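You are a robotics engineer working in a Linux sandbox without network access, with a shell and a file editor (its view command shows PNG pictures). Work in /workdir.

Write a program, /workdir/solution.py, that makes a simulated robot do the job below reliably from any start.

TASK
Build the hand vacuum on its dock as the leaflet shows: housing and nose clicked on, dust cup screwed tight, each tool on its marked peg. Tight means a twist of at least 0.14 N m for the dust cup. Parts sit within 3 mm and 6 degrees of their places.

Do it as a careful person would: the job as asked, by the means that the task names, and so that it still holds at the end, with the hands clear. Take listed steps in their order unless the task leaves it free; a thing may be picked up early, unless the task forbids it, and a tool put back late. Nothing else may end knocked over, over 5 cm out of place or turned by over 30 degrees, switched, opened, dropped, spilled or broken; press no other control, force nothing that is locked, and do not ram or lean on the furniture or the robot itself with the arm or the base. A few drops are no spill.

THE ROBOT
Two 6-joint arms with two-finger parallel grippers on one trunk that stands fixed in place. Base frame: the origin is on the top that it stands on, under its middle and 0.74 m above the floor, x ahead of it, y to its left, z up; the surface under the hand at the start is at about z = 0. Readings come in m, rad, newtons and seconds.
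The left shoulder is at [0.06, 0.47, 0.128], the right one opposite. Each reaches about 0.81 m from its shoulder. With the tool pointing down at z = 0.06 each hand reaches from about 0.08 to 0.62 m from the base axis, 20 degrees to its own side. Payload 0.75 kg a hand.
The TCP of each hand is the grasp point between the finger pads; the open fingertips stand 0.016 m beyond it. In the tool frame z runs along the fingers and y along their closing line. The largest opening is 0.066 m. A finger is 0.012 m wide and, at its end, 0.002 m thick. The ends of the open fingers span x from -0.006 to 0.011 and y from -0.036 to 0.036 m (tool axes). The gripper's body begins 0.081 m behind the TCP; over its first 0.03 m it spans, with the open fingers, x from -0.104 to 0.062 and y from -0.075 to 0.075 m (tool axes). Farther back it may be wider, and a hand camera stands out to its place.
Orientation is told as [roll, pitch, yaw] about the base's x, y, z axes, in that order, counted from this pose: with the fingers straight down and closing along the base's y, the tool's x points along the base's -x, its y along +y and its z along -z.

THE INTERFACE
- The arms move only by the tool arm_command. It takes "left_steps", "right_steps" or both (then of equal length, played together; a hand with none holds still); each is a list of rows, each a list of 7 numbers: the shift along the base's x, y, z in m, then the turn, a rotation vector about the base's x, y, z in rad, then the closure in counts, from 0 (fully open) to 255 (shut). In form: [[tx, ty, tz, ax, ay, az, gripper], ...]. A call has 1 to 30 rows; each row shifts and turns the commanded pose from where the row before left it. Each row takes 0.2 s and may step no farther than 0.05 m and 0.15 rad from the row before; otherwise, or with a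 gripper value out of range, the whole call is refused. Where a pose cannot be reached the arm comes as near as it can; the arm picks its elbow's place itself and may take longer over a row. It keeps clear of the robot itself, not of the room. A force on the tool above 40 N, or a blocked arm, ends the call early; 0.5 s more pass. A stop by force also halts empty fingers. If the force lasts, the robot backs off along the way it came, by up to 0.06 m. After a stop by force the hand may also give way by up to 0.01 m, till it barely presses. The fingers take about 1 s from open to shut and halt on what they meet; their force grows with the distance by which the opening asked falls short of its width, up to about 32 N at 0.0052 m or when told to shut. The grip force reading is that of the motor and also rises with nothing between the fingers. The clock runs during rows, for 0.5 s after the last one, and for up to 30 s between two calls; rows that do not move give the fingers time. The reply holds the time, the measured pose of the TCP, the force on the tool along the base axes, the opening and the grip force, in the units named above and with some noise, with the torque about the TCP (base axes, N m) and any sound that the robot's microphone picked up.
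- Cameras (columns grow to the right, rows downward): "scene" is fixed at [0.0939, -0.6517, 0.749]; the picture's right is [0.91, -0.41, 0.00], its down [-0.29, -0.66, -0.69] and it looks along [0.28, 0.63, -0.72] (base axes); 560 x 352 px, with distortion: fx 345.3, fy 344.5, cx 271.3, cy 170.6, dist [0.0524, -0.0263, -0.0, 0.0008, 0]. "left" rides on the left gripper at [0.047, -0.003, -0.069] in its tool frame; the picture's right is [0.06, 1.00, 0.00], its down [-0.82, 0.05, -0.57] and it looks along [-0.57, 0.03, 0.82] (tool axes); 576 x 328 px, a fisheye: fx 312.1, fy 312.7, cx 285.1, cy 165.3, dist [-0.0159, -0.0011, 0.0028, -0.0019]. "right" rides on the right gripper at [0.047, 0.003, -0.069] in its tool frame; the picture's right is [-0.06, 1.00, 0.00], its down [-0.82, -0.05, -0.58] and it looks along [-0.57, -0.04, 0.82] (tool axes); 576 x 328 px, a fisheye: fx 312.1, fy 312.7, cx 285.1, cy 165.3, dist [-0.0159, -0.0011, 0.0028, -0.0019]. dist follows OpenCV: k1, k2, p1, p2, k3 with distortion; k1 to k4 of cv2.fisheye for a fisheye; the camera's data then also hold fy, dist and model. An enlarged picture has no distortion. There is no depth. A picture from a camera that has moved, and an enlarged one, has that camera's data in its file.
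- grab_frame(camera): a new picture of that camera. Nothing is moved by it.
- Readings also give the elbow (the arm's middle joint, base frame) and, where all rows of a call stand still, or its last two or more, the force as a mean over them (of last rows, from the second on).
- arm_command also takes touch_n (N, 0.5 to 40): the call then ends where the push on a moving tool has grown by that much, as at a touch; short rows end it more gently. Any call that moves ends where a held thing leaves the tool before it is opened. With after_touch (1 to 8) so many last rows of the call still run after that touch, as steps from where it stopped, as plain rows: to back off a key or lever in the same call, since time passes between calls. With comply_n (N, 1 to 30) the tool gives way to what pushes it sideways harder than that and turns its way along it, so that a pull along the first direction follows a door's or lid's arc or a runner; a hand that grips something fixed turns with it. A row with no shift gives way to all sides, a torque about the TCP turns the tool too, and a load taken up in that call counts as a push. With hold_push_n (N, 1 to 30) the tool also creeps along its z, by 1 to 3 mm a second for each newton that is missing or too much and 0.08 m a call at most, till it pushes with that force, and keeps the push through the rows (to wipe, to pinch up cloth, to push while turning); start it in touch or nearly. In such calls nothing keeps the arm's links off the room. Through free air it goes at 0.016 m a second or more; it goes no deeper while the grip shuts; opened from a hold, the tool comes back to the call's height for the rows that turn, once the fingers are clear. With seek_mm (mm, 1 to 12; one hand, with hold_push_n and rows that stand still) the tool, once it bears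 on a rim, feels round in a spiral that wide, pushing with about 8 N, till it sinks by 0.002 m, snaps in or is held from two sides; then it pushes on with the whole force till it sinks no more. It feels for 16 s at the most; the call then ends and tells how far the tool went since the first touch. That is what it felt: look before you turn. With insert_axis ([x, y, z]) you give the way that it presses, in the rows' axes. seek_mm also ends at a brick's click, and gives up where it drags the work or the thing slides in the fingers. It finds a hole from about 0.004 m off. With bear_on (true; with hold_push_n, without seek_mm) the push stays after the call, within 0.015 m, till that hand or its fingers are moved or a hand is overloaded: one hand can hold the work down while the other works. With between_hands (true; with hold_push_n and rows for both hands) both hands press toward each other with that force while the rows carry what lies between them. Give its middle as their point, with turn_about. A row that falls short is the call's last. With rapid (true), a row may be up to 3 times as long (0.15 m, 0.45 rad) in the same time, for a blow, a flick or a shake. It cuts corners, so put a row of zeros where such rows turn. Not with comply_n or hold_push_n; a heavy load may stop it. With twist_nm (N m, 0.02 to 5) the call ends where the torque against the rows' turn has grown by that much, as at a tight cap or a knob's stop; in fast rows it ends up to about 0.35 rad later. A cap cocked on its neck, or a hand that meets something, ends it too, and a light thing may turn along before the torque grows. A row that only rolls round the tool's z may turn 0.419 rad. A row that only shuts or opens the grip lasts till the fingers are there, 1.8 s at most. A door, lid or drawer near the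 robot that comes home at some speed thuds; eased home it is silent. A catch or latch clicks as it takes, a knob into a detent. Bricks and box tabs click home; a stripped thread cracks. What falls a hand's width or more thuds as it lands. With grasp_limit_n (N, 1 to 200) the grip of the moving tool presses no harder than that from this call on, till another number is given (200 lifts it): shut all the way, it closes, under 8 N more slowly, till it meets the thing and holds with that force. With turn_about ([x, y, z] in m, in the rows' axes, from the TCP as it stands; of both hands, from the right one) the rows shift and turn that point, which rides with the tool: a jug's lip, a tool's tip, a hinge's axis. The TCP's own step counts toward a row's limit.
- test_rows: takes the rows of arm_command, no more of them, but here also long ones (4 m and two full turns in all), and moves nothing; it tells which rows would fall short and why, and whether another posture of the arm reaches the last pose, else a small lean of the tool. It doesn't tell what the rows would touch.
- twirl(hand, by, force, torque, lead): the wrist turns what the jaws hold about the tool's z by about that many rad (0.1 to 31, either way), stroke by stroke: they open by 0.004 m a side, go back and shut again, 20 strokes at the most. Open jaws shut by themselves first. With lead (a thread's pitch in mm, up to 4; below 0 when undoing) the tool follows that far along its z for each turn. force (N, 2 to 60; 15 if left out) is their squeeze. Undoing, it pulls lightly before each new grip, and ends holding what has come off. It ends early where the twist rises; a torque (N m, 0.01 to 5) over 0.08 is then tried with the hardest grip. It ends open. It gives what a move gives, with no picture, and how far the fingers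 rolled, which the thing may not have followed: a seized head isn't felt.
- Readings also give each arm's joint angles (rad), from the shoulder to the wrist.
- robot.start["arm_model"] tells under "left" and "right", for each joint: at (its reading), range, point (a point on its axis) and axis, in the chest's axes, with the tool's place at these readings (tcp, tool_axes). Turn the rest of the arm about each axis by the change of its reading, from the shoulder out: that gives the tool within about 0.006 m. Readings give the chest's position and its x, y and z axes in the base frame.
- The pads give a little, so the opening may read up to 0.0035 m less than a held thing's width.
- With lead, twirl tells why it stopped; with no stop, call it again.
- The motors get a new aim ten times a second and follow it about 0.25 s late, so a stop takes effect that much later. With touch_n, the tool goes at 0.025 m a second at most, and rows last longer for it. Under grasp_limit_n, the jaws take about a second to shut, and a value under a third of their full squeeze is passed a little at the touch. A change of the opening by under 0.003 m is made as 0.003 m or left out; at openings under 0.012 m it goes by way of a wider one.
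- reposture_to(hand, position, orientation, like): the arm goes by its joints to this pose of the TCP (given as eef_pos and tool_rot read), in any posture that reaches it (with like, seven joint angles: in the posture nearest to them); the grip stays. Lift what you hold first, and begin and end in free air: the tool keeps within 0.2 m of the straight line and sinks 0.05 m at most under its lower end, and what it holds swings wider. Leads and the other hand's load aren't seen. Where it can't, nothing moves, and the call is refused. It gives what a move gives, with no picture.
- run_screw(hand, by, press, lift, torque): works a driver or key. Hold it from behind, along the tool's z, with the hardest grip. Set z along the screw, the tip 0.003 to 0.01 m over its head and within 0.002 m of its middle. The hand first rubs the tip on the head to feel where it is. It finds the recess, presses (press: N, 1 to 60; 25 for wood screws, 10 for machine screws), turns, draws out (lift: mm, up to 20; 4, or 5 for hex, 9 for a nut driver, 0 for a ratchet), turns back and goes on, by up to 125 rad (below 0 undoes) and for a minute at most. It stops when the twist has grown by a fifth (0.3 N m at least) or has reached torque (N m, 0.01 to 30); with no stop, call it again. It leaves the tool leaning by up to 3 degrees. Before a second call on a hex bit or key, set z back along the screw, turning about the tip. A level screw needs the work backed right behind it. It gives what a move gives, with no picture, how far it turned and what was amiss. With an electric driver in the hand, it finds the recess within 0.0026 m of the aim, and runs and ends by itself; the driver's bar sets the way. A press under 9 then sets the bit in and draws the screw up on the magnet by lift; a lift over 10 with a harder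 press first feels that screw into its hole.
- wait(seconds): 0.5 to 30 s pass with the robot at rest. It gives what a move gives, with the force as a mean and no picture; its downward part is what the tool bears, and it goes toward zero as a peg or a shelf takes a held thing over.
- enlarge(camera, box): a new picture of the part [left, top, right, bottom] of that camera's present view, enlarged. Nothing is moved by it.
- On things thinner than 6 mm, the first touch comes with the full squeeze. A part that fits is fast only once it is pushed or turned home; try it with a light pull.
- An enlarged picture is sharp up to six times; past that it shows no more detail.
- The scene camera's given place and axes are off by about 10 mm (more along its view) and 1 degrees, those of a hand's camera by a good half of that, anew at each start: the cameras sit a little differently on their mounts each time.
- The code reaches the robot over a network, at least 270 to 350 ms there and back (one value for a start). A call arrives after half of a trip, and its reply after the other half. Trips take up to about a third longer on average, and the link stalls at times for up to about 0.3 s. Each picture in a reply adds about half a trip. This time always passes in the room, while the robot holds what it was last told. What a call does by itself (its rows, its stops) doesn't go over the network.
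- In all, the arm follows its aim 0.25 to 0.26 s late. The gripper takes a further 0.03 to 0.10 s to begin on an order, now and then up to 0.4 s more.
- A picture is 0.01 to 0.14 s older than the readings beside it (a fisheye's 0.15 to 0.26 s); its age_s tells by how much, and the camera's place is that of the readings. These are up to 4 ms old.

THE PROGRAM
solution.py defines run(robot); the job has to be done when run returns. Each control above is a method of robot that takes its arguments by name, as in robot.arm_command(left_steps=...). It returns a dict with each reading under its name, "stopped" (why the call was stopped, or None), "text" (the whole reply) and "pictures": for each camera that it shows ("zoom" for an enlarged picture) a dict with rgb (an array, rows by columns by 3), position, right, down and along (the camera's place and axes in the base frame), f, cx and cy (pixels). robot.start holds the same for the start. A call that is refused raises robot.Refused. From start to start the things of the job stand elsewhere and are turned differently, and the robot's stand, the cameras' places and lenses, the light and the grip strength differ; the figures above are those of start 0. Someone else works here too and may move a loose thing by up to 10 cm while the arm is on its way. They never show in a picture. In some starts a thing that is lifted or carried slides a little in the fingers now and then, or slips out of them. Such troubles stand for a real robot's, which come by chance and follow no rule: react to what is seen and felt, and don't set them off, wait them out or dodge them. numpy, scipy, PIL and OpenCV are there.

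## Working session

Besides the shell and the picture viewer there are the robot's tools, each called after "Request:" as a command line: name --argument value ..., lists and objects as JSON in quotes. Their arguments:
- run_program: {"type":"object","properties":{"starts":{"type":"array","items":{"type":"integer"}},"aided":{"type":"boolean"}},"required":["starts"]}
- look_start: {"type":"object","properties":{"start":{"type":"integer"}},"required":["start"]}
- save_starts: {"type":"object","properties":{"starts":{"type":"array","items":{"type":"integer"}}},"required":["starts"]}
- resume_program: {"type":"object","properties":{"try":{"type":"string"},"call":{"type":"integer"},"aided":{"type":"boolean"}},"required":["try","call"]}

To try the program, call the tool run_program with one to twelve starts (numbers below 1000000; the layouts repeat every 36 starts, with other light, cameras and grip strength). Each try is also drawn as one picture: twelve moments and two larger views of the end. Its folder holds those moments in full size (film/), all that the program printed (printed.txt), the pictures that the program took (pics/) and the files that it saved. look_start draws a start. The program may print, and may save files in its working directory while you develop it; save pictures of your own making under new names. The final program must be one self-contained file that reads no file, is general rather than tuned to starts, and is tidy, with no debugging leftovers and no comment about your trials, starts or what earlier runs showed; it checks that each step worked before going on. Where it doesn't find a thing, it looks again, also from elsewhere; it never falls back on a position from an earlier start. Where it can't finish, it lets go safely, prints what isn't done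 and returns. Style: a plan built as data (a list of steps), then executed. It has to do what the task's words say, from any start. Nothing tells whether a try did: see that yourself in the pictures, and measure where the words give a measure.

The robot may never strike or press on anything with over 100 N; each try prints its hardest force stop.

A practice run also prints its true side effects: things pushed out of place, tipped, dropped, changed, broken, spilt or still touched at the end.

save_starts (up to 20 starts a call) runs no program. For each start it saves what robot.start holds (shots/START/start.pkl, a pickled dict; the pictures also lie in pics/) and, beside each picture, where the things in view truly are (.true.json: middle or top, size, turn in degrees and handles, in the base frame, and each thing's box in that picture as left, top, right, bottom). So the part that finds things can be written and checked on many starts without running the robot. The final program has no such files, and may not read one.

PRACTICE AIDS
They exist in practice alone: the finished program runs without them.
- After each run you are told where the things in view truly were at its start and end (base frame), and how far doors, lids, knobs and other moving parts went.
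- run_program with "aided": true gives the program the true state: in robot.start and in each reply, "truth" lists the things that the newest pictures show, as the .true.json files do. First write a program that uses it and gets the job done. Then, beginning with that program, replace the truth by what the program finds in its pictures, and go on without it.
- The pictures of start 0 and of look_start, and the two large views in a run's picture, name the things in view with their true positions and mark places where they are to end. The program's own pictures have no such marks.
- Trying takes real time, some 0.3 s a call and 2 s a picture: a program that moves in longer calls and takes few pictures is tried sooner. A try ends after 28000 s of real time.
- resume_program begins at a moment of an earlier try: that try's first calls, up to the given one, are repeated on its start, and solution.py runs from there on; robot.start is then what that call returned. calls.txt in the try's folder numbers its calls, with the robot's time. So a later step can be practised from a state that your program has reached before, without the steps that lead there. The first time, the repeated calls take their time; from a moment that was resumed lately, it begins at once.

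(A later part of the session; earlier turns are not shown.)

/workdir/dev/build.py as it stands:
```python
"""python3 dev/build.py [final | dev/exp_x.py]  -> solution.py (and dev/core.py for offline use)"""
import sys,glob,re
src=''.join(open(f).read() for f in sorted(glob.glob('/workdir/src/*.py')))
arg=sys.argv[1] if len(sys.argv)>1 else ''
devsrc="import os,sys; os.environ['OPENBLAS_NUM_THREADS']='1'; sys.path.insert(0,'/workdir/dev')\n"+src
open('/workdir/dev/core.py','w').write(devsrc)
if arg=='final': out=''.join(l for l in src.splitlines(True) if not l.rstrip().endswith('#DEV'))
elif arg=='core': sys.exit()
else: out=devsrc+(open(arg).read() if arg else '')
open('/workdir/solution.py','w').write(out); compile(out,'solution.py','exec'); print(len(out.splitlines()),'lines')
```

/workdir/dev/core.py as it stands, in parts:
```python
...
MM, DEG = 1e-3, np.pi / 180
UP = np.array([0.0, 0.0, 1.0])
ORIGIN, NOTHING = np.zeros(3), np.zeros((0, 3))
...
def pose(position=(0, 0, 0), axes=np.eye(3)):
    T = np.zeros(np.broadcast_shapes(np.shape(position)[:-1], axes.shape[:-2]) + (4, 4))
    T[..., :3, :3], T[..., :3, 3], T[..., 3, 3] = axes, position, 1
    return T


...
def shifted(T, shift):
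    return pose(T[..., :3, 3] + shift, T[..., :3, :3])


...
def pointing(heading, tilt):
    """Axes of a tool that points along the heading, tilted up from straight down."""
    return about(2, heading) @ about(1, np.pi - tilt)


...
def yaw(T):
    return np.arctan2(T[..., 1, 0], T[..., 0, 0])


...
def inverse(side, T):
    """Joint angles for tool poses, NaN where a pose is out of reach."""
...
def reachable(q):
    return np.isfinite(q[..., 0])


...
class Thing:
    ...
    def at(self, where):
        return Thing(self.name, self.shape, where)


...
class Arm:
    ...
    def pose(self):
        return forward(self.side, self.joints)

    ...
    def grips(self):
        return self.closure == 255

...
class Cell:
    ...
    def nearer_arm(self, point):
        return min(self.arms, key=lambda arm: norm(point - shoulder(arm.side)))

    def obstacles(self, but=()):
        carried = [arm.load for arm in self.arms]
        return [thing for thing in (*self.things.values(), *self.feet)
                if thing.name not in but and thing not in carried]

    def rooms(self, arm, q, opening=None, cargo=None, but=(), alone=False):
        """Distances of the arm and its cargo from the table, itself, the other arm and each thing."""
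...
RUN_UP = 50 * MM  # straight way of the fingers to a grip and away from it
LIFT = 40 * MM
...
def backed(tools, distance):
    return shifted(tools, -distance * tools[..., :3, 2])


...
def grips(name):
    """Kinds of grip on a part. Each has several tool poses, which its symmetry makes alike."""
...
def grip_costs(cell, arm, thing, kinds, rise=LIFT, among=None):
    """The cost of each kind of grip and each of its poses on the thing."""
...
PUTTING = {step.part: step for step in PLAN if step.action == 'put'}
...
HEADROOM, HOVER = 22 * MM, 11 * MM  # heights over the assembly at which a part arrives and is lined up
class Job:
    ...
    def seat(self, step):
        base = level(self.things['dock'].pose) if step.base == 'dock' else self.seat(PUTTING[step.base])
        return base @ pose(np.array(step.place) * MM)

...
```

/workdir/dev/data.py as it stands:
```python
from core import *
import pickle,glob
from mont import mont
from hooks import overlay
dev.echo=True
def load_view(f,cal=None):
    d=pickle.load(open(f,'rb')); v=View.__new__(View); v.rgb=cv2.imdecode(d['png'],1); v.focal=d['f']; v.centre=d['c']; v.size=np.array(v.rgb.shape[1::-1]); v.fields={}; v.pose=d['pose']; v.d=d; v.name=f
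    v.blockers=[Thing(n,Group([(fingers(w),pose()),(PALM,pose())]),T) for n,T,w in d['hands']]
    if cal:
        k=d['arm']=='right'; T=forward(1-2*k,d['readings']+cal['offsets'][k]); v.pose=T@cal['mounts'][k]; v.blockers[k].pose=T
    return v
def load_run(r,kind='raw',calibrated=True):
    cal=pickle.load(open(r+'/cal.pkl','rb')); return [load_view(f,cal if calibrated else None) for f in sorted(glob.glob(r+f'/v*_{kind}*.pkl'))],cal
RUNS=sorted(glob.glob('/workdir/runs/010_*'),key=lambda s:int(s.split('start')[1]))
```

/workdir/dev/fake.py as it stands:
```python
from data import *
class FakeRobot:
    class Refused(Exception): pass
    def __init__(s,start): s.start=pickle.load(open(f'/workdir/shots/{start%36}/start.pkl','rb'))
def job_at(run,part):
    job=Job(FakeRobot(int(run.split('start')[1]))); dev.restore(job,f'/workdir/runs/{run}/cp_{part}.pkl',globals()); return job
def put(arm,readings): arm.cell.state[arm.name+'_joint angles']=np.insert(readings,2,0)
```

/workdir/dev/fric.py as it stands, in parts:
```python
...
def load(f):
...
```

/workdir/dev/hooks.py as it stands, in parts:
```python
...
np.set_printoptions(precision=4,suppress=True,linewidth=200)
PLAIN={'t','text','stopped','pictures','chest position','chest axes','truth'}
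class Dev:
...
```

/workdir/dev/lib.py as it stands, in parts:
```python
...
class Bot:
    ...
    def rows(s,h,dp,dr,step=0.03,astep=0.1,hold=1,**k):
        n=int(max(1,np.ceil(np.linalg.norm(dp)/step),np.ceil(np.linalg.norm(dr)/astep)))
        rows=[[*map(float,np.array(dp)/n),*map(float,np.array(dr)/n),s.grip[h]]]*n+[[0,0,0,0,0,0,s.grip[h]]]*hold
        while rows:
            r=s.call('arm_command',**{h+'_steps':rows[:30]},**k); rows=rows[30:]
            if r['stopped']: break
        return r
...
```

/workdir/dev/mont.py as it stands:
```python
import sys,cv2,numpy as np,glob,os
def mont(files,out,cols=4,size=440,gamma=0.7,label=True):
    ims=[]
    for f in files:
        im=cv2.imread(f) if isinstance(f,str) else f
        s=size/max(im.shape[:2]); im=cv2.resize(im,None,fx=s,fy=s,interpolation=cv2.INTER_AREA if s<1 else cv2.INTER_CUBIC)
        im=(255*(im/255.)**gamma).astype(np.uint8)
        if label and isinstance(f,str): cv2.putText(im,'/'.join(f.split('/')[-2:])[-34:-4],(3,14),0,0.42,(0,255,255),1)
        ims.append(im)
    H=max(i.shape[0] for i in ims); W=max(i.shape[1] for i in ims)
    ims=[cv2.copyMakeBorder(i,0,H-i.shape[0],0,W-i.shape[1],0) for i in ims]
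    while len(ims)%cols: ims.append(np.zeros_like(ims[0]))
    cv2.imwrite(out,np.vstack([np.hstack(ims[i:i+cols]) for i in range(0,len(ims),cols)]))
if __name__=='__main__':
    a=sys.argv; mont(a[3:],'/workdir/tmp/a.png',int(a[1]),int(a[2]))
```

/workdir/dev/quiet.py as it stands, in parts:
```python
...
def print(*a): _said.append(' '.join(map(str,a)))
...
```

```bash
cd /workdir; python3 dev/build.py core >/dev/null; cat > dev/t_wide.py <<'EOF'
from fake import *
import sys
run,tag,name=sys.argv[1:4]
job=job_at(run,tag); cell=job.cell; cell.state=dict(cell.state)
for a in cell.arms:
    put(a,inverse(a.side, pose((0.27, 0.42 * a.side, 0.3), pointing(-0.3 * a.side, 0.2)))-a.offsets)
step=PUTTING[name]; thing=job.things[name]; seat=shifted(job.seat(step),UP*step.drop*MM); rise=(step.depth-step.drop)*MM+HEADROOM
print('dock',job.things['dock'].centre,yaw(job.things['dock'].pose)/DEG,'seat',seat[:3,3]); print('part',thing.centre,thing.pose[:3,2])
kinds=grips(name)
now={a.name:grip_costs(cell,a,thing,kinds).min(1) for a in cell.arms}
last={a.name:grip_costs(cell,a,thing.at(seat),kinds,rise).min(1) for a in cell.arms}
for k in range(len(kinds.tilts)):
    T=kinds.poses[k,0]; row=[now['left'][k],now['right'][k],last['left'][k],last['right'][k]]
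    if np.isfinite(row).any(): print('w %.0f op %.0f tilt %4.0f head %4.0f z %.0f'%(kinds.widths[k]*1e3,kinds.openings[k]*1e3,kinds.tilts[k]/DEG,np.arctan2(-T[0,1],T[1,1])/DEG,T[2,3]*1e3),np.round(row,2))
print(sorted({(round(w*1e3),round(t/DEG)) for w,t in zip(kinds.widths,kinds.tilts)}))
EOF
cd dev; python3 t_wide.py 017_start74 put_wide_nozzle 'wide nozzle'
```

```text
dock [ 0.4261 -0.1879  0.0307] -90.21404791420228 seat [ 0.4338 -0.2801  0.029 ]
part [ 0.54   -0.3575  0.0074] [ 0.9925 -0.0042 -0.1222]
w 26 op 38 tilt  -60 head   45 z 19 [ inf  inf  inf 1.32]
w 26 op 42 tilt  -45 head   60 z 22 [ inf  inf  inf 1.04]
w 26 op 54 tilt  -30 head   45 z 23 [ inf  inf  inf 0.55]
w 26 op 46 tilt  -30 head   60 z 23 [ inf  inf  inf 1.72]
w 26 op 54 tilt  -30 head  135 z 23 [ inf  inf  inf 0.88]
w 26 op 42 tilt   45 head   60 z 26 [ inf  inf  inf 1.57]
w 26 op 38 tilt   60 head  105 z 25 [ inf  inf  inf 2.23]
w 23 op 35 tilt  -60 head   90 z 36 [ inf  inf  inf 1.56]
w 23 op 35 tilt   60 head   90 z 42 [ inf  inf  inf 1.62]
w 23 op 35 tilt   75 head   90 z 40 [ inf  inf  inf 2.26]
w 56 op 66 tilt  -60 head   -0 z 57 [inf inf inf  0.]
w 56 op 66 tilt  -45 head   -0 z 58 [inf inf inf  0.]
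w 56 op 66 tilt  -30 head   -0 z 60 [inf inf inf  0.]
w 56 op 66 tilt  -15 head   -0 z 61 [inf inf inf  0.]
w 56 op 66 tilt    0 head   -0 z 62 [inf inf inf  0.]
w 56 op 66 tilt   15 head   -0 z 63 [inf inf inf  0.]
w 56 op 66 tilt   30 head   -0 z 63 [inf inf inf  0.]
w 56 op 66 tilt   45 head   -0 z 63 [inf inf inf  0.]
w 56 op 66 tilt   60 head   -0 z 62 [ inf  inf  inf 0.04]
w 56 op 66 tilt   75 head   -0 z 61 [ inf  inf  inf 0.19]
w 56 op 66 tilt   90 head   -0 z 60 [ inf  inf  inf 0.44]
[(23, -165), (23, -150), (23, -135), (23, -120), (23, -105), (23, -90), (23, -75), (23, -60), (23, 60), (23, 75), (23, 90), (23, 105), (23, 120), (23, 135), (23, 150), (23, 165), (23, 180), (26, -165), (26, -150), (26, -135), (26, -120), (26, -105), (26, -90), (26, -75), (26, -60), (26, -45), (26, -30), (26, -15), (26, 0), (26, 15), (26, 30), (26, 45), (26, 60), (26, 75), (26, 90), (26, 105), (26, 120), (26, 135), (26, 150), (26, 165), (26, 180), (56, -165), (56, -150), (56, -135), (56, -120), (56, -105), (56, -90), (56, -75), (56, -60), (56, -45), (56, -30), (56, -15), (56, 0), (56, 15), (56, 30), (56, 45), (56, 60), (56, 75), (56, 90), (56, 105), (56, 120), (56, 135), (56, 150), (56, 165), (56, 180)]
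```

```bash
cd /workdir; python3 dev/mont.py 3 420 runs/017_start74/v133_look_wide_nozzle.jpg runs/017_start74/v134_look_wide_nozzle.jpg runs/017_start74/v135_take_wide_nozzle.jpg runs/017_start74/v136_hand_wide_nozzle.jpg runs/017_start74/v153_dock_again.jpg runs/017_start74/v156_side_dusting_brush.jpg
```

```text
(no output)
```

View /workdir/tmp/a.png

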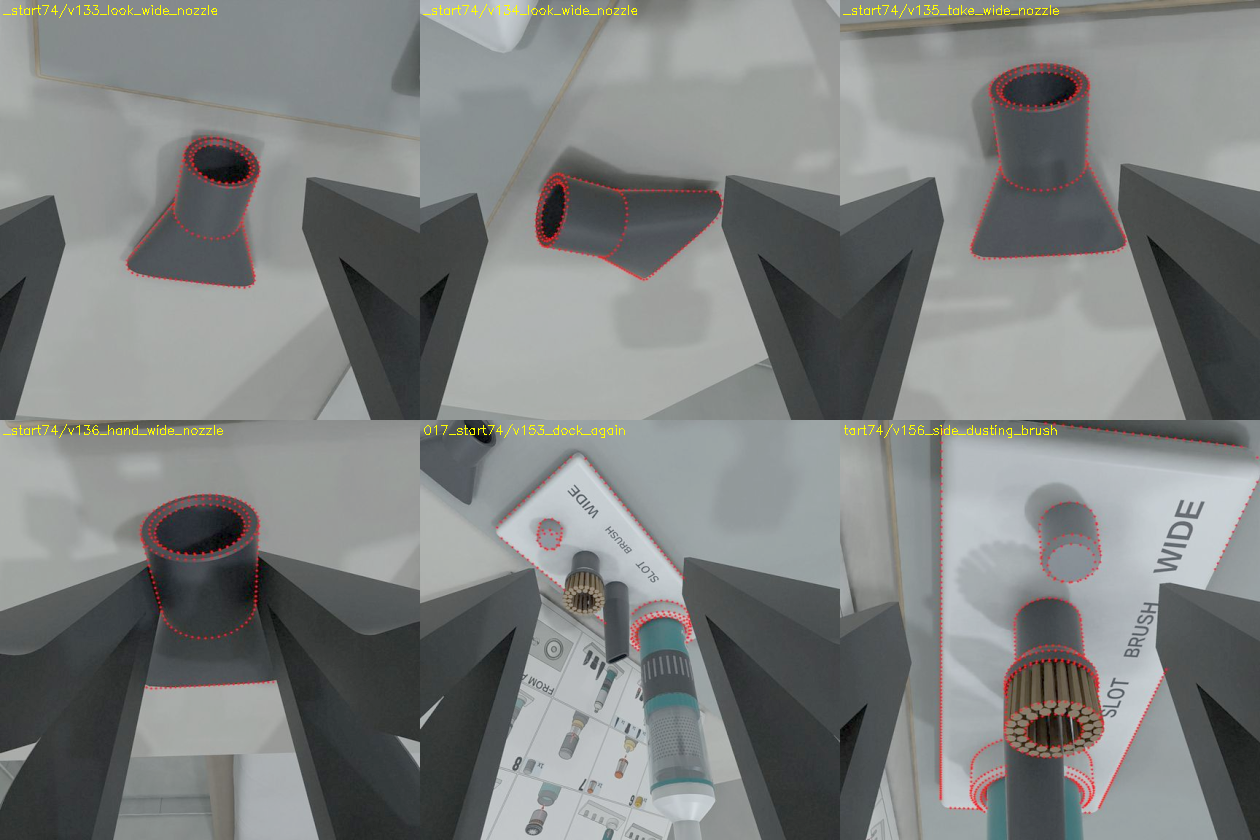

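```bash
cd /workdir; grep -v "follow\|kept\|checkpoint\|  spot" runs/017_start84/log.txt | awk '/dusting brush on the dock/{f=1} f' | cut -c1-200 | head -12; grep "leaflet\|^.\{16\}board" runs/017_start84/log.txt | head; grep "###\|!!" runs/017_start79/log.txt | cut -c1-200; python3 - <<'EOF'
import json,glob
for f in sorted(glob.glob('/workdir/shots/12/pics/*.true.json'))[:1]+sorted(glob.glob('/workdir/shots/12/pics/*scene*.true.json')):
    d=json.load(open(f)); d=d if isinstance(d,list) else d.get('things',d)
    for t in d:
        if 'leaf' in t['name'] or 'brush' in t['name'] or 'board' in t['name']: print(t)
EOF
ls runs/017_start84/*brush*.jpg | head -4; python3 dev/mont.py 3 420 $(ls runs/017_start84/*look_dusting_brush.jpg | head -2) shots/12/pics/*scene.png
```

```text
 435   883  130 ===== put the dusting brush on the dock
 440   903  131 look dusting brush [('dust', 33, 0.69, 89), ('dust', 31, 0.65, 87), ('dust', 31, 0.64, 87), ('dust', 9, 0.2, 87), ('dust', 9, 0.2, 87), ('dust', 1, 0.04, 180)]
 440   903  131   fit [[0.4  0.39]] [ 0.5685 -0.28    0.0138] 89.7
 440   903  132 ##### TROUBLE no grip on the dusting brush
 440   903  132    at [('carry_out', 2029), ('put', 2144), ('plan_move', 1610)]
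 444   913  133 dock again [[0.54 0.55]] [ 0.9  0.2 -1.3  0.1  0.2 -0.2]
 449   925  134   compare [[0.43, 0.47], [0.53, 0.55]] base moved [-0.  -0.9  2.3] lean 0.4
 449   925  134    error [ 0.5 -0.4  0.2] lean 0.4 yaw -5.2
 453   934  135   compare [[0.52, 0.44], [0.56, 0.55]] base moved [-0.3  1.1 -2.3] lean 0.5
 453   934  135    error [ 0.5 -0.2  0. ] lean 0.2 yaw -0.6
 458   945  136   compare [[0.56, 0.5], [0.41, 0.38]] base moved [0.4 2.5 0.8] lean 0.2
 458   945  137    error [-0.1  0.   0.1] lean 0.2 yaw -0.0
  54   100   15 board [ 0.332 -0.03   0.   ] 0.27180968487875995 128.07707
  54   100   15 leaflet [ 0.614 -0.018  0.   ] 1.2913256346416482 132.76797
 158   349   95   !! arm_command None {'heard': 'snap'}
 190   408  100 ##### TROUBLE the foam filter is not in the fingers as it was taken
 198   431  102   !! arm_command stopped in row 13 (left hand): the force on the tool passed its limit at 44 N (the readings are from after the stop); the commanded pose is now the measured one {'stop
 198   431  102 ##### TROUBLE the left arm was stopped: stopped in row 13 (left hand): the force on the tool passed its limit at 44 N (the readings are from after the stop); the commanded pose is now 
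 199   434  102   !! wait None {'stops so far': '1, the hardest at 44 N'}
 200   435  102   !! arm_command None {'stops so far': '1, the hardest at 44 N'}
 201   435  102   !! reset left
 202   437  102   !! reposture_to None {'stops so far': '1, the hardest at 44 N'}
 203   442  102   !! arm_command None {'stops so far': '1, the hardest at 44 N'}
 204   444  102   !! arm_command None {'stops so far': '1, the hardest at 44 N'}
 206   447  102   !! arm_command None {'stops so far': '1, the hardest at 44 N'}
 207   449  103   !! arm_command None {'stops so far': '1, the hardest at 44 N'}
 208   450  103   !! arm_command None {'stops so far': '1, the hardest at 44 N'}
 209   452  103   !! arm_command None {'stops so far': '1, the hardest at 44 N'}
 210   454  103   !! arm_command None {'stops so far': '1, the hardest at 44 N'}
 211   457  103   !! arm_command None {'stops so far': '1, the hardest at 44 N'}
 211   457  103   !! reset right
 212   458  103   !! reposture_to None {'stops so far': '1, the hardest at 44 N'}
 213   461  103   !! arm_command None {'stops so far': '1, the hardest at 44 N'}
 215   465  103   !! arm_command None {'stops so far': '1, the hardest at 44 N'}
 217   468  103   !! arm_command None {'stops so far': '1, the hardest at 44 N'}
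 219   473  104   !! arm_command None {'stops so far': '1, the hardest at 44 N'}
 221   477  105   !! arm_command None {'stops so far': '1, the hardest at 44 N'}
 222   480  105   !! arm_command None {'stops so far': '1, the hardest at 44 N'}
 224   485  105   !! arm_command None {'stops so far': '1, the hardest at 44 N'}
 226   491  106   !! arm_command None {'stops so far': '1, the hardest at 44 N'}
 227   492  106   !! arm_command None {'stops so far': '1, the hardest at 44 N'}
 229   494  106   !! arm_command None {'stops so far': '1, the hardest at 44 N'}
 230   496  106   !! arm_command None {'stops so far': '1, the hardest at 44 N'}
 231   498  106   !! arm_command None {'stops so far': '1, the hardest at 44 N'}
 232   500  106   !! arm_command None {'stops so far': '1, the hardest at 44 N'}
 233   502  106   !! arm_command None {'stops so far': '1, the hardest at 44 N'}
 234   504  106   !! arm_command None {'stops so far': '1, the hardest at 44 N'}
 236   512  107   !! arm_command None {'stops so far': '1, the hardest at 44 N'}
 237   514  107   !! arm_command None {'stops so far': '1, the hardest at 44 N'}
 238   516  107   !! arm_command None {'stops so far': '1, the hardest at 44 N'}
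 239   520  107   !! arm_command None {'stops so far': '1, the hardest at 44 N'}
 242   524  108   !! arm_command None {'stops so far': '1, the hardest at 44 N'}
 243   525  108   !! arm_command None {'stops so far': '1, the hardest at 44 N'}
 244   527  108   !! arm_command None {'stops so far': '1, the hardest at 44 N'}
 245   529  108   !! arm_command None {'stops so far': '1, the hardest at 44 N'}
 246   530  108   !! arm_command None {'stops so far': '1, the hardest at 44 N'}
 247   532  108   !! arm_command None {'stops so far': '1, the hardest at 44 N'}
 250   536  109   !! arm_command None {'stops so far': '1, the hardest at 44 N'}
 251   538  109   !! arm_command None {'stops so far': '1, the hardest at 44 N'}
 252   539  109   !! arm_command None {'stops so far': '1, the hardest at 44 N'}
 253   540  109   !! arm_command None {'stops so far': '1, the hardest at 44 N'}
 254   543  109   !! arm_command None {'stops so far': '1, the hardest at 44 N'}
 257   548  110   !! arm_command None {'stops so far': '1, the hardest at 44 N'}
 258   552  110   !! arm_command None {'stops so far': '1, the hardest at 44 N'}
 260   559  110   !! arm_command None {'stops so far': '1, the hardest at 44 N'}
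 262   567  111   !! arm_command None {'stops so far': '1, the hardest at 44 N'}
 263   568  111   !! arm_command None {'stops so far': '1, the hardest at 44 N'}
 265   570  111   !! arm_command None {'stops so far': '1, the hardest at 44 N'}
 266   572  111   !! arm_command None {'stops so far': '1, the hardest at 44 N'}
 267   574  111   !! arm_command None {'stops so far': '1, the hardest at 44 N'}
 268   576  111   !! arm_command None {'stops so far': '1, the hardest at 44 N'}
 269   577  111   !! arm_command None {'stops so far': '1, the hardest at 44 N'}
 270   580  111   !! arm_command None {'stops so far': '1, the hardest at 44 N'}
 272   585  111   !! arm_command None {'stops so far': '1, the hardest at 44 N'}
 273   587  111   !! arm_command None {'stops so far': '1, the hardest at 44 N'}
 274   592  112   !! arm_command None {'stops so far': '1, the hardest at 44 N'}
 277   596  113   !! arm_command None {'stops so far': '1, the hardest at 44 N'}
 278   597  113   !! arm_command None {'stops so far': '1, the hardest at 44 N'}
 279   599  113   !! arm_command None {'stops so far': '1, the hardest at 44 N'}
 280   601  113   !! arm_command None {'stops so far': '1, the hardest at 44 N'}
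 281   602  113   !! arm_command None {'stops so far': '1, the hardest at 44 N'}
 282   604  113   !! arm_command None {'stops so far': '1, the hardest at 44 N'}
 285   610  114   !! arm_command None {'stops so far': '1, the hardest at 44 N'}
 286   612  114   !! arm_command None {'stops so far': '1, the hardest at 44 N'}
 288   617  114   !! arm_command None {'stops so far': '1, the hardest at 44 N'}
 290   621  115   !! arm_command None {'stops so far': '1, the hardest at 44 N'}
 291   622  115   !! arm_command None {'stops so far': '1, the hardest at 44 N'}
 293   624  115   !! arm_command None {'stops so far': '1, the hardest at 44 N'}
 294   627  115   !! arm_command None {'stops so far': '1, the hardest at 44 N'}
 295   628  115   !! arm_command None {'stops so far': '1, the hardest at 44 N'}
 296   630  115   !! arm_command None {'stops so far': '1, the hardest at 44 N'}
 297   632  115   !! arm_command None {'stops so far': '1, the hardest at 44 N'}
 298   634  115   !! arm_command None {'stops so far': '1, the hardest at 44 N'}
 300   638  116   !! arm_command None {'stops so far': '1, the hardest at 44 N'}
 301   640  116   !! arm_command None {'stops so far': '1, the hardest at 44 N'}
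 302   644  116   !! arm_command None {'stops so far': '1, the hardest at 44 N'}
 305   648  117   !! arm_command None {'stops so far': '1, the hardest at 44 N'}
 306   650  117   !! arm_command None {'stops so far': '1, the hardest at 44 N'}
 307   652  117   !! arm_command None {'stops so far': '1, the hardest at 44 N'}
 308   654  117   !! arm_command None {'stops so far': '1, the hardest at 44 N'}
 309   655  117   !! arm_command None {'stops so far': '1, the hardest at 44 N'}
 310   657  117   !! arm_command None {'stops so far': '1, the hardest at 44 N'}
 311   659  117   !! arm_command None {'stops so far': '1, the hardest at 44 N'}
 312   660  117   !! arm_command None {'stops so far': '1, the hardest at 44 N'}
 313   662  117   !! arm_command None {'stops so far': '1, the hardest at 44 N'}
 316   668  119   !! arm_command None {'stops so far': '1, the hardest at 44 N'}
 317   670  119   !! arm_command None {'stops so far': '1, the hardest at 44 N'}
 319   677  119   !! arm_command None {'stops so far': '1, the hardest at 44 N'}
 321   682  120   !! arm_command None {'stops so far': '1, the hardest at 44 N'}
 322   683  120   !! arm_command None {'stops so far': '1, the hardest at 44 N'}
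 324   685  121   !! arm_command None {'stops so far': '1, the hardest at 44 N'}
 325   688  121   !! arm_command None {'stops so far': '1, the hardest at 44 N'}
 326   689  121   !! arm_command None {'stops so far': '1, the hardest at 44 N'}
 327   691  121   !! arm_command None {'stops so far': '1, the hardest at 44 N'}
 328   693  121   !! arm_command None {'stops so far': '1, the hardest at 44 N'}
 330   700  121   !! arm_command None {'stops so far': '1, the hardest at 44 N'}
 331   702  121   !! arm_command None {'stops so far': '1, the hardest at 44 N'}
 332   707  122   !! arm_command None {'stops so far': '1, the hardest at 44 N'}
 335   711  123   !! arm_command None {'stops so far': '1, the hardest at 44 N'}
 336   713  123   !! arm_command None {'stops so far': '1, the hardest at 44 N'}
 337   715  123   !! arm_command None {'stops so far': '1, the hardest at 44 N'}
 338   717  123   !! arm_command None {'stops so far': '1, the hardest at 44 N'}
 339   718  123   !! arm_command None {'stops so far': '1, the hardest at 44 N'}
 340   720  123   !! arm_command None {'stops so far': '1, the hardest at 44 N'}
 341   722  123   !! arm_command None {'stops so far': '1, the hardest at 44 N'}
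 342   724  123   !! arm_command None {'stops so far': '1, the hardest at 44 N'}
 343   726  123   !! arm_command None {'stops so far': '1, the hardest at 44 N'}
 344   727  123   !! arm_command None {'stops so far': '1, the hardest at 44 N'}
 345   729  123   !! arm_command None {'stops so far': '1, the hardest at 44 N'}
 348   736  124   !! arm_command None {'stops so far': '1, the hardest at 44 N'}
 349   739  125   !! arm_command None {'stops so far': '1, the hardest at 44 N'}
 350   741  125   !! arm_command None {'stops so far': '1, the hardest at 44 N'}
 352   743  125   !! arm_command None {'stops so far': '1, the hardest at 44 N'}
 353   745  125   !! arm_command None {'stops so far': '1, the hardest at 44 N'}
 354   747  125   !! arm_command None {'stops so far': '1, the hardest at 44 N'}
 355   749  125   !! arm_command None {'stops so far': '1, the hardest at 44 N'}
 356   750  125   !! arm_command None {'stops so far': '1, the hardest at 44 N'}
 357   756  125   !! arm_command None {'stops so far': '1, the hardest at 44 N'}
 358   757  125   !! arm_command None {'stops so far': '1, the hardest at 44 N'}
 360   760  126   !! arm_command None {'stops so far': '1, the hardest at 44 N'}
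 361   762  126   !! arm_command None {'stops so far': '1, the hardest at 44 N'}
 362   764  126   !! arm_command None {'stops so far': '1, the hardest at 44 N'}
 363   766  126   !! arm_command None {'stops so far': '1, the hardest at 44 N'}
 364   767  126   !! arm_command None {'stops so far': '1, the hardest at 44 N'}
 365   769  126   !! arm_command None {'stops so far': '1, the hardest at 44 N'}
 366   771  126   !! arm_command None {'stops so far': '1, the hardest at 44 N'}
 367   772  126   !! arm_command None {'stops so far': '1, the hardest at 44 N'}
 368   774  126   !! arm_command None {'stops so far': '1, the hardest at 44 N'}
 369   776  126   !! arm_command None {'stops so far': '1, the hardest at 44 N'}
 370   777  126   !! arm_command None {'stops so far': '1, the hardest at 44 N'}
 371   779  126   !! arm_command None {'stops so far': '1, the hardest at 44 N'}
 372   780  126   !! arm_command None {'stops so far': '1, the hardest at 44 N'}
 373   785  126   !! arm_command None {'stops so far': '1, the hardest at 44 N'}
 374   787  126   !! arm_command None {'stops so far': '1, the hardest at 44 N'}
 375   789  126   !! arm_command None {'stops so far': '1, the hardest at 44 N'}
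 376   790  126   !! arm_command None {'stops so far': '1, the hardest at 44 N'}
 377   792  126   !! arm_command None {'stops so far': '1, the hardest at 44 N'}
 378   794  126   !! arm_command None {'stops so far': '1, the hardest at 44 N'}
 379   795  126   !! arm_command None {'stops so far': '1, the hardest at 44 N'}
 380   797  126   !! arm_command None {'stops so far': '1, the hardest at 44 N'}
 381   799  126   !! arm_command None {'stops so far': '1, the hardest at 44 N'}
 382   800  126   !! arm_command None {'stops so far': '1, the hardest at 44 N'}
 383   802  126   !! arm_command None {'stops so far': '1, the hardest at 44 N'}
 384   803  126   !! arm_command None {'stops so far': '1, the hardest at 44 N'}
 385   808  126   !! arm_command None {'stops so far': '1, the hardest at 44 N'}
 386   810  126   !! arm_command None {'stops so far': '1, the hardest at 44 N'}
 387   812  126   !! arm_command None {'stops so far': '1, the hardest at 44 N'}
 388   813  126   !! arm_command None {'stops so far': '1, the hardest at 44 N'}
 389   815  126   !! arm_command None {'stops so far': '1, the hardest at 44 N'}
 390   817  126   !! arm_command None {'stops so far': '1, the hardest at 44 N'}
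 391   818  126   !! arm_command None {'stops so far': '1, the hardest at 44 N'}
 392   820  126   !! arm_command None {'stops so far': '1, the hardest at 44 N'}
 393   822  126   !! arm_command None {'stops so far': '1, the hardest at 44 N'}
 394   824  126   !! arm_command None {'stops so far': '1, the hardest at 44 N'}
 395   825  126   !! arm_command None {'stops so far': '1, the hardest at 44 N'}
 396   826  126   !! arm_command None {'stops so far': '1, the hardest at 44 N'}
 397   831  126   !! arm_command None {'stops so far': '1, the hardest at 44 N'}
 398   833  126   !! arm_command None {'stops so far': '1, the hardest at 44 N'}
 399   835  126   !! arm_command None {'stops so far': '1, the hardest at 44 N'}
 400   836  126   !! arm_command None {'stops so far': '1, the hardest at 44 N'}
 401   838  126   !! arm_command None {'stops so far': '1, the hardest at 44 N'}
 402   840  126   !! arm_command None {'stops so far': '1, the hardest at 44 N'}
 403   842  126   !! arm_command None {'stops so far': '1, the hardest at 44 N'}
 404   843  126   !! arm_command None {'stops so far': '1, the hardest at 44 N'}
 405   845  126   !! arm_command None {'stops so far': '1, the hardest at 44 N'}
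< truncated lines 186-226 >
...   !! arm_command None {'stops so far': '1, the hardest at 44 N'}
 458   953  134   !! arm_command None {'stops so far': '1, the hardest at 44 N'}
 459   955  134   !! arm_command None {'stops so far': '1, the hardest at 44 N'}
 460   956  134   !! arm_command None {'heard': 'snap', 'stops so far': '1, the hardest at 44 N'}
 461   958  135   !! arm_command None {'stops so far': '1, the hardest at 44 N'}
 462   959  135   !! arm_command None {'stops so far': '1, the hardest at 44 N'}
 463   961  135   !! arm_command None {'stops so far': '1, the hardest at 44 N'}
 464   964  135   !! arm_command None {'stops so far': '1, the hardest at 44 N'}
 466   969  135   !! arm_command None {'stops so far': '1, the hardest at 44 N'}
 468   975  137   !! arm_command None {'stops so far': '1, the hardest at 44 N'}
 469   976  137   !! arm_command None {'stops so far': '1, the hardest at 44 N'}
 471   979  137   !! arm_command None {'stops so far': '1, the hardest at 44 N'}
 472   981  137   !! arm_command None {'stops so far': '1, the hardest at 44 N'}
 473   983  137   !! arm_command None {'stops so far': '1, the hardest at 44 N'}
 474   984  137   !! arm_command None {'stops so far': '1, the hardest at 44 N'}
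 475   988  137   !! arm_command None {'stops so far': '1, the hardest at 44 N'}
 477   996  138   !! arm_command None {'stops so far': '1, the hardest at 44 N'}
 478   998  138   !! arm_command None {'stops so far': '1, the hardest at 44 N'}
 479  1000  138   !! arm_command None {'stops so far': '1, the hardest at 44 N'}
 480  1006  139   !! arm_command None {'stops so far': '1, the hardest at 44 N'}
 483  1010  140   !! arm_command None {'stops so far': '1, the hardest at 44 N'}
 484  1012  140   !! arm_command None {'stops so far': '1, the hardest at 44 N'}
 485  1014  140   !! arm_command None {'stops so far': '1, the hardest at 44 N'}
 486  1015  140   !! arm_command None {'stops so far': '1, the hardest at 44 N'}
 487  1016  140   !! arm_command None {'stops so far': '1, the hardest at 44 N'}
 488  1018  140   !! arm_command None {'stops so far': '1, the hardest at 44 N'}
 491  1025  142   !! arm_command None {'stops so far': '1, the hardest at 44 N'}
 492  1030  142   !! arm_command None {'stops so far': '1, the hardest at 44 N'}
 494  1036  142   !! arm_command None {'stops so far': '1, the hardest at 44 N'}
 496  1044  143   !! arm_command None {'stops so far': '1, the hardest at 44 N'}
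 497  1045  143   !! arm_command None {'stops so far': '1, the hardest at 44 N'}
 499  1047  144   !! arm_command None {'stops so far': '1, the hardest at 44 N'}
 500  1049  144   !! arm_command None {'stops so far': '1, the hardest at 44 N'}
 501  1051  144   !! arm_command None {'stops so far': '1, the hardest at 44 N'}
 502  1052  144   !! arm_command None {'stops so far': '1, the hardest at 44 N'}
 503  1055  144   !! arm_command None {'stops so far': '1, the hardest at 44 N'}
 505  1063  145   !! arm_command None {'stops so far': '1, the hardest at 44 N'}
 506  1065  145   !! arm_command None {'stops so far': '1, the hardest at 44 N'}
 507  1067  145   !! arm_command None {'stops so far': '1, the hardest at 44 N'}
 508  1072  146   !! arm_command None {'stops so far': '1, the hardest at 44 N'}
 511  1076  147   !! arm_command None {'stops so far': '1, the hardest at 44 N'}
 512  1078  147   !! arm_command None {'stops so far': '1, the hardest at 44 N'}
 513  1080  147   !! arm_command None {'stops so far': '1, the hardest at 44 N'}
 514  1081  147   !! arm_command None {'stops so far': '1, the hardest at 44 N'}
 515  1082  147   !! arm_command None {'stops so far': '1, the hardest at 44 N'}
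 516  1085  147   !! arm_command None {'stops so far': '1, the hardest at 44 N'}
 519  1091  149   !! arm_command None {'stops so far': '1, the hardest at 44 N'}
 520  1096  149   !! arm_command None {'stops so far': '1, the hardest at 44 N'}
 522  1101  149   !! arm_command None {'stops so far': '1, the hardest at 44 N'}
 524  1106  152   !! arm_command None {'stops so far': '1, the hardest at 44 N'}
 525  1108  152   !! arm_command None {'stops so far': '1, the hardest at 44 N'}
 527  1110  152   !! arm_command None {'stops so far': '1, the hardest at 44 N'}
 528  1112  152   !! arm_command None {'stops so far': '1, the hardest at 44 N'}
 529  1114  152   !! arm_command None {'stops so far': '1, the hardest at 44 N'}
 530  1115  152   !! arm_command None {'stops so far': '1, the hardest at 44 N'}
 531  1118  152   !! arm_command None {'stops so far': '1, the hardest at 44 N'}
 533  1124  153   !! arm_command None {'stops so far': '1, the hardest at 44 N'}
 534  1126  153   !! arm_command None {'stops so far': '1, the hardest at 44 N'}
 536  1129  153   !! arm_command None {'stops so far': '1, the hardest at 44 N'}
 537  1130  153   !! arm_command None {'stops so far': '1, the hardest at 44 N'}
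 538  1132  153   !! arm_command None {'stops so far': '1, the hardest at 44 N'}
 539  1133  153   !! arm_command None {'stops so far': '1, the hardest at 44 N'}
 540  1135  153   !! arm_command None {'stops so far': '1, the hardest at 44 N'}
 541  1137  153   !! arm_command None {'stops so far': '1, the hardest at 44 N'}
 543  1142  154   !! arm_command None {'stops so far': '1, the hardest at 44 N'}
 545  1149  156   !! arm_command None {'stops so far': '1, the hardest at 44 N'}
 546  1150  156   !! arm_command None {'stops so far': '1, the hardest at 44 N'}
 548  1152  156   !! arm_command None {'stops so far': '1, the hardest at 44 N'}
 549  1155  156   !! arm_command None {'stops so far': '1, the hardest at 44 N'}
 550  1156  156   !! arm_command None {'stops so far': '1, the hardest at 44 N'}
 551  1158  156   !! arm_command None {'stops so far': '1, the hardest at 44 N'}
 552  1160  156   !! arm_command None {'stops so far': '1, the hardest at 44 N'}
 554  1165  157   !! arm_command None {'stops so far': '1, the hardest at 44 N'}
 555  1167  157   !! arm_command None {'stops so far': '1, the hardest at 44 N'}
 557  1170  157   !! arm_command None {'stops so far': '1, the hardest at 44 N'}
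 558  1172  157   !! arm_command None {'stops so far': '1, the hardest at 44 N'}
 559  1173  157   !! arm_command None {'stops so far': '1, the hardest at 44 N'}
 560  1175  157   !! arm_command None {'stops so far': '1, the hardest at 44 N'}
 561  1177  157   !! arm_command None {'stops so far': '1, the hardest at 44 N'}
 562  1182  157   !! arm_command None {'stops so far': '1, the hardest at 44 N'}
 563  1185  157   !! arm_command None {'stops so far': '1, the hardest at 44 N'}
 565  1189  158   !! arm_command None {'stops so far': '1, the hardest at 44 N'}
 567  1196  159   !! arm_command None {'stops so far': '1, the hardest at 44 N'}
 568  1197  159   !! arm_command None {'stops so far': '1, the hardest at 44 N'}
 570  1200  160   !! arm_command None {'stops so far': '1, the hardest at 44 N'}
 571  1202  160   !! arm_command None {'stops so far': '1, the hardest at 44 N'}
 572  1204  160   !! arm_command None {'stops so far': '1, the hardest at 44 N'}
 573  1205  160   !! arm_command None {'stops so far': '1, the hardest at 44 N'}
 574  1207  160   !! arm_command None {'stops so far': '1, the hardest at 44 N'}
 575  1209  160   !! arm_command None {'stops so far': '1, the hardest at 44 N'}
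 577  1216  160   !! arm_command None {'stops so far': '1, the hardest at 44 N'}
 578  1218  160   !! arm_command None {'stops so far': '1, the hardest at 44 N'}
 580  1220  161   !! arm_command None {'stops so far': '1, the hardest at 44 N'}
 581  1222  161   !! arm_command None {'stops so far': '1, the hardest at 44 N'}
 582  1224  161   !! arm_command None {'stops so far': '1, the hardest at 44 N'}
 583  1225  161   !! arm_command None {'stops so far': '1, the hardest at 44 N'}
 584  1227  161   !! arm_command None {'stops so far': '1, the hardest at 44 N'}
 585  1234  161   !! arm_command None {'stops so far': '1, the hardest at 44 N'}
 586  1235  161   !! arm_command None {'stops so far': '1, the hardest at 44 N'}
 588  1240  161   !! arm_command None {'stops so far': '1, the hardest at 44 N'}
 590  1245  163   !! arm_command None {'stops so far': '1, the hardest at 44 N'}
 591  1246  163   !! arm_command None {'stops so far': '1, the hardest at 44 N'}
 593  1249  164   !! arm_command None {'stops so far': '1, the hardest at 44 N'}
 594  1251  164   !! arm_command None {'stops so far': '1, the hardest at 44 N'}
 595  1253  164   !! arm_command None {'stops so far': '1, the hardest at 44 N'}
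 596  1254  164   !! arm_command None {'stops so far': '1, the hardest at 44 N'}
 597  1256  164   !! arm_command None {'stops so far': '1, the hardest at 44 N'}
 598  1258  164   !! arm_command None {'stops so far': '1, the hardest at 44 N'}
 600  1265  164   !! arm_command None {'stops so far': '1, the hardest at 44 N'}
 601  1267  164   !! arm_command None {'stops so far': '1, the hardest at 44 N'}
 603  1270  165   !! arm_command None {'stops so far': '1, the hardest at 44 N'}
 604  1272  165   !! arm_command None {'stops so far': '1, the hardest at 44 N'}
 605  1273  165   !! arm_command None {'stops so far': '1, the hardest at 44 N'}
 606  1275  165   !! arm_command None {'stops so far': '1, the hardest at 44 N'}
 607  1277  165   !! arm_command None {'stops so far': '1, the hardest at 44 N'}
 607  1277  165 ##### TROUBLE no grip on the wide nozzle suits its place
 608  1280  165   !! arm_command None {'stops so far': '1, the hardest at 44 N'}
 609  1283  165   !! arm_command None {'stops so far': '1, the hardest at 44 N'}
 611  1287  165   !! arm_command None {'stops so far': '1, the hardest at 44 N'}
 613  1293  166   !! arm_command None {'stops so far': '1, the hardest at 44 N'}
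 614  1297  166   !! arm_command None {'stops so far': '1, the hardest at 44 N'}
 616  1302  166   !! arm_command None {'stops so far': '1, the hardest at 44 N'}
 618  1307  167   !! arm_command None {'stops so far': '1, the hardest at 44 N'}
 619  1311  167   !! arm_command None {'stops so far': '1, the hardest at 44 N'}
 621  1319  168   !! arm_command None {'stops so far': '1, the hardest at 44 N'}
 622  1320  168   !! arm_command None {'stops so far': '1, the hardest at 44 N'}
 624  1324  168   !! arm_command None {'stops so far': '1, the hardest at 44 N'}
 626  1329  168   !! arm_command None {'stops so far': '1, the hardest at 44 N'}
 628  1334  170   !! arm_command None {'stops so far': '1, the hardest at 44 N'}
 629  1337  170   !! arm_command None {'stops so far': '1, the hardest at 44 N'}
 631  1341  170   !! arm_command None {'stops so far': '1, the hardest at 44 N'}
 633  1348  172   !! arm_command None {'stops so far': '1, the hardest at 44 N'}
 634  1349  172   !! arm_command None {'stops so far': '1, the hardest at 44 N'}
 636  1351  172   !! arm_command None {'stops so far': '1, the hardest at 44 N'}
 637  1354  172   !! arm_command None {'stops so far': '1, the hardest at 44 N'}
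 638  1355  172   !! arm_command None {'stops so far': '1, the hardest at 44 N'}
 639  1357  172   !! arm_command None {'stops so far': '1, the hardest at 44 N'}
 641  1364  173   !! arm_command None {'stops so far': '1, the hardest at 44 N'}
 642  1366  173   !! arm_command None {'stops so far': '1, the hardest at 44 N'}
 644  1368  173   !! arm_command None {'stops so far': '1, the hardest at 44 N'}
 645  1370  173   !! arm_command None {'stops so far': '1, the hardest at 44 N'}
 646  1372  173   !! arm_command None {'stops so far': '1, the hardest at 44 N'}
 647  1373  173   !! arm_command None {'stops so far': '1, the hardest at 44 N'}
 648  1375  173   !! arm_command None {'stops so far': '1, the hardest at 44 N'}
 649  1378  173   !! arm_command None {'stops so far': '1, the hardest at 44 N'}
 651  1383  173   !! arm_command None {'stops so far': '1, the hardest at 44 N'}
 653  1388  175   !! arm_command None {'stops so far': '1, the hardest at 44 N'}
 654  1389  175   !! arm_command None {'stops so far': '1, the hardest at 44 N'}
 656  1392  175   !! arm_command None {'stops so far': '1, the hardest at 44 N'}
 657  1394  175   !! arm_command None {'stops so far': '1, the hardest at 44 N'}
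 658  1395  175   !! arm_command None {'stops so far': '1, the hardest at 44 N'}
 659  1397  175   !! arm_command None {'stops so far': '1, the hardest at 44 N'}
 660  1397  175 ##### TROUBLE the wide nozzle cannot be set down with this grip
 661  1400  175   !! wait None {'stops so far': '1, the hardest at 44 N'}
 662  1402  175   !! arm_command None {'stops so far': '1, the hardest at 44 N'}
 663  1402  176 ##### TROUBLE the wide nozzle cannot be set down with this grip
 664  1405  176   !! wait None {'stops so far': '1, the hardest at 44 N'}
 665  1407  176   !! arm_command None {'stops so far': '1, the hardest at 44 N'}
 666  1407  176 ##### TROUBLE the wide nozzle cannot be set down with this grip
    log('##### TROUBLE', trouble); dev.trouble()  #DEV
 667  1410  176   !! wait None {'stops so far': '1, the hardest at 44 N'}
 668  1412  176   !! arm_command None {'stops so far': '1, the hardest at 44 N'}
 670  1417  176   !! arm_command None {'stops so far': '1, the hardest at 44 N'}
 671  1419  176   !! arm_command None {'stops so far': '1, the hardest at 44 N'}
 673  1422  177   !! arm_command None {'stops so far': '1, the hardest at 44 N'}
 674  1423  177   !! arm_command None {'stops so far': '1, the hardest at 44 N'}
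 675  1425  177   !! arm_command None {'stops so far': '1, the hardest at 44 N'}
 676  1426  177   !! arm_command None {'stops so far': '1, the hardest at 44 N'}
 677  1428  177   !! arm_command None {'stops so far': '1, the hardest at 44 N'}
 678  1433  177   !! arm_command None {'stops so far': '1, the hardest at 44 N'}
{'name': 'dusting brush', 'centre': [0.571, -0.282, 0.017], 'size': [0.034, 0.034, 0.052], 'yaw': 64.0, 'tilt': 90, 'foot_top_z': [-0.003, 0.037]}
{'name': 'hand vacuum board', 'centre': [0.335, -0.03, 0.006], 'size': [0.78, 0.32, 0.012], 'yaw': -90.0, 'tilt': 0, 'foot_top_z': [0.0, 0.012], 'box': [-61, -88, 467, 180]}
{'name': 'hand vacuum leaflet', 'centre': [0.613, -0.021, 0.133], 'size': [0.42, 0.193, 0.265], 'yaw': -89.0, 'tilt': 0, 'foot_top_z': [0.0, 0.265], 'box': [-13, 182, 272, 424]}
{'name': 'dusting brush', 'centre': [0.571, -0.282, 0.017], 'size': [0.034, 0.034, 0.052], 'yaw': 64.0, 'tilt': 90, 'foot_top_z': [-0.003, 0.037], 'box': [283, 102, 298, 120]}
{'name': 'hand vacuum board', 'centre': [0.335, -0.03, 0.006], 'size': [0.78, 0.32, 0.012], 'yaw': -90.0, 'tilt': 0, 'foot_top_z': [0.0, 0.012], 'box': [64, 110, 443, 353]}
{'name': 'hand vacuum leaflet', 'centre': [0.613, -0.021, 0.133], 'size': [0.42, 0.193, 0.265], 'yaw': -89.0, 'tilt': 0, 'foot_top_z': [0.0, 0.265], 'box': [100, 17, 290, 191]}
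runs/017_start84/v117_look_dusting_brush.jpg
runs/017_start84/v118_look_dusting_brush.jpg
runs/017_start84/v127_look_dusting_brush.jpg
runs/017_start84/v128_look_dusting_brush.jpg
```

View /workdir/tmp/a.png

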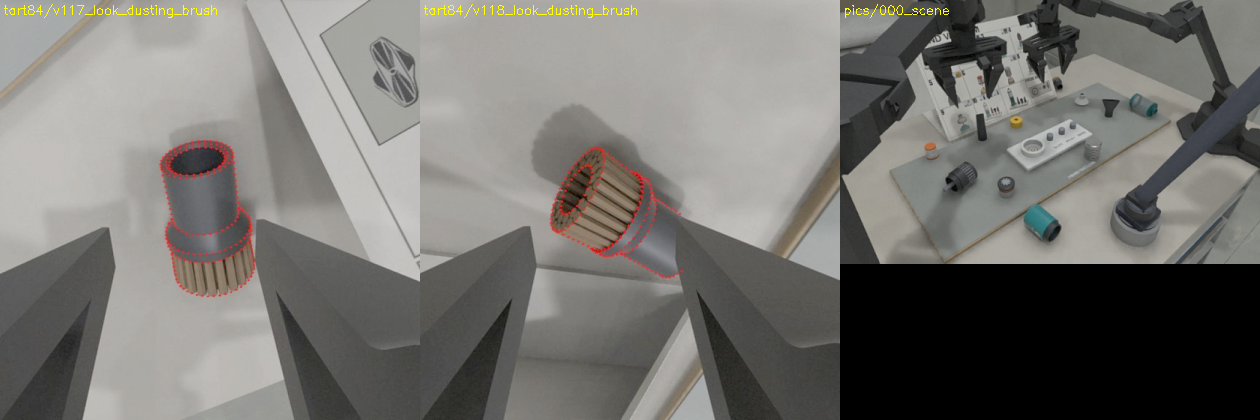

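```bash
cd /workdir; sed -i "s/PLAIN={'t',/PLAIN={'stops so far','t',/" dev/hooks.py
cat > dev/t_why.py <<'EOF'
from fake import *
import sys
run,tag,name=sys.argv[1:4]
job=job_at(run,tag); cell=job.cell; cell.state=dict(cell.state)
for a in cell.arms:
    put(a,inverse(a.side, pose((0.27, 0.42 * a.side, 0.3), pointing(-0.3 * a.side, 0.2)))-a.offsets)
thing=job.things[name]; print('part',thing.centre,thing.pose[:3,2]); kinds=grips(name); arm=cell.nearer_arm(thing.centre)
names=['table','self']+[t.name for t in cell.obstacles([name])]; rows=[]
for k in range(len(kinds.tilts)):
    for j,T in enumerate(thing.pose@kinds.poses[k]):
        q=inverse(arm.side,np.array([T,backed(T,RUN_UP),shifted(T,UP*LIFT)]))
        if not reachable(q).all(): continue
        r=cell.rooms(arm,q,kinds.openings[k],NOTHING,[name],True).min(0)
        rows.append((r.min(),names[r.argmin()],kinds.widths[k],kinds.tilts[k]/DEG,T[2,1],r[0]))
for r in sorted(rows,reverse=True)[:8]: print('%.4f %s w %.3f tilt %.0f slant %.2f table %.4f'%r)
EOF
cd dev; python3 t_why.py 017_start84 put_dusting_brush_1 'dusting brush'; grep -v "follow\|kept\|checkpoint\|  spot\|stops so far" ../runs/017_start79/log.txt | awk '/foam filter on the/{f=1} f' | cut -c1-200 | head -40
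```

```text
part [ 0.5685 -0.28    0.0138] [ 0.9024 -0.4309  0.006 ]
0.0004 table w 0.026 tilt -90 slant -0.24 table 0.0004
0.0004 table w 0.026 tilt 90 slant 0.24 table 0.0004
-0.0006 table w 0.026 tilt -105 slant -0.24 table -0.0006
-0.0006 table w 0.026 tilt 105 slant 0.24 table -0.0006
-0.0019 table w 0.034 tilt -90 slant -0.24 table -0.0019
-0.0019 table w 0.034 tilt 90 slant 0.24 table -0.0019
-0.0019 table w 0.026 tilt 120 slant 0.24 table -0.0019
-0.0028 table w 0.034 tilt 75 slant 0.24 table -0.0028
 161   354   96 ===== put the foam filter on the motor housing
 166   364   96 look foam filter [('foam', 34, 0.96, 0), ('foam', 34, 0.93, 176), ('foam', 34, 0.93, 180), ('foam', 16, 0.51, 90), ('foam', 16, 0.5, 90), ('foam', 15, 0.48, 90)]
 166   364   96   fit [[0.66 0.59]] [0.4118 0.1248 0.0226] 0.2
 166   364   97 plan 0.8 left tilt 45 direct
 169   372   97 reach foam filter left score 0.59 share 0.95 [-0.4 -1.8  1.  -0.4  0.3  0. ]
 171   376   97      settle [ 0.7  0.2 -1.   0.2 -0.2 -0.1]
 172   379   97   shut 0.0313 for 0.037 13.0
 174   381   97   in hand 0.53 moved [-3.1  0.1  2.7  0.4  0.2 -1. ] width 0.0295
 174   381   97   over 0.07
 179   392   98   in hand 0.51 moved [-0.2 -0.   0.   0.9 -0.6 -1. ] width 0.0295
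 179   392   99   compare [[0.5, 0.57], [0.18, 0.48]] base moved [ 0.7 -4.2 -1.5] lean 0.2
 179   392   99    error [-1.2  4.4 45.2] lean 0.5 yaw -88.7
 182   396   99   in hand 0.5 moved [ 0.   0.   0.1  0.9  0.3 -0.8] width 0.0295
 182   396  100   compare [[0.5, 0.54], [0.13, 0.48]] base moved [ 0.6  0.5 -0.7] lean 0.5
 182   396  100    error [ 0.6  0.1 49.1] lean 0.6 yaw -87.3
 183   400  100     sink 23.5 off [-0.7 -0.1 27.9 -0.3 -0.2  0. ] [-1.77  2.37 -0.59 -0.03 -0.01  0.01]
 184   402  100     sink 15.7 off [-0.5 -0.9 19.8 -0.7  0.2  0.3] [ 2.01 -2.32  3.66  0.    0.07  0.01]
 185   403  100     sink 7.8 off [-2.8 -0.9 13.  -0.7  0.4 -0. ] [-0.22 -0.8   3.74 -0.03  0.08 -0.03]
 186   405  100     sink 0.0 off [-1.6 -0.8  6.5 -0.8 -0.1  0. ] [-0.4  -0.26  3.22  0.01  0.06 -0.04]
 187   407  100   short 6.5 
 190   408  100   in hand 0.22 moved [-2.7  0.1 -7.3 -2.4 45.3 -3.6] width 0.0302
 190   408  100 ##### TROUBLE the foam filter is not in the fingers as it was taken
 190   408  100    at [('carry_out', 2029), ('put', 2149), ('put_on', 2163), ('line_up', 2181), ('look_in_hand', 1790)]
 193   414  101   in hand 0.18 moved [-9.6 -0.8  0.3 -0.9 38.8  0.1] width 0.0302
 193   414  101   over 1.56
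 197   427  102   in hand 0.61 moved [  8.7   0.   -8.2   1.5 -20.1   0.4] width 0.0302
 198   431  102 ##### TROUBLE the left arm was stopped: stopped in row 13 (left hand): the force on the tool passed its limit at 44 N (the readings are from after the stop); the commanded pose is now 
 201   435  102   in hand 0.6 moved [ 0.   0.1 -0.1  0.2 -0.2  0.1] width 0.0302
 201   435  102   over 4.66
 201   435  102   !! reset left
 205   444  102   in hand 0.52 moved [ 0.1  0.   0.1 -0.2  0.1 -0.1] width 0.0302
 206   447  102     sink 4.5 off [-0.3 -0.3  2.4  0.4  0.3 -0.4] [ 0.16 -0.28  1.02  0.05 -0.02  0.01]
 207   449  103     sink -6.0 off [ 0.5 -1.1 -5.1  0.1  0.1 -0.5] [-0.34  1.19  5.03  0.04  0.01 -0.01]
 211   457  103   !! reset right
 216   465  103 dock again [[0.5  0.46]] [-1.6  3.8  1.2  0.   0.   0.1]
 220   473  104   compare [[0.42, 0.5], [0.54, 0.55]] base moved [-0.9  0.1 -0.5] lean 0.1
 220   473  104    error [-0.1 -0.1  0.1] lean 0.3 yaw 0.0
 220   473  104 ===== put the foam filter on the motor housing
 225   485  105 look foam filter [('foam', 33, 0.91, 89), ('foam', 33, 0.91, 90), ('foam', 33, 0.91, 90), ('foam', 32, 0.88, 90), ('foam', 32, 0.88, 90), ('foam', 16, 0.45, 0)]
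 225   485  106   fit [[0.61 0.62]] [0.2385 0.1599 0.031 ] 89.9
```

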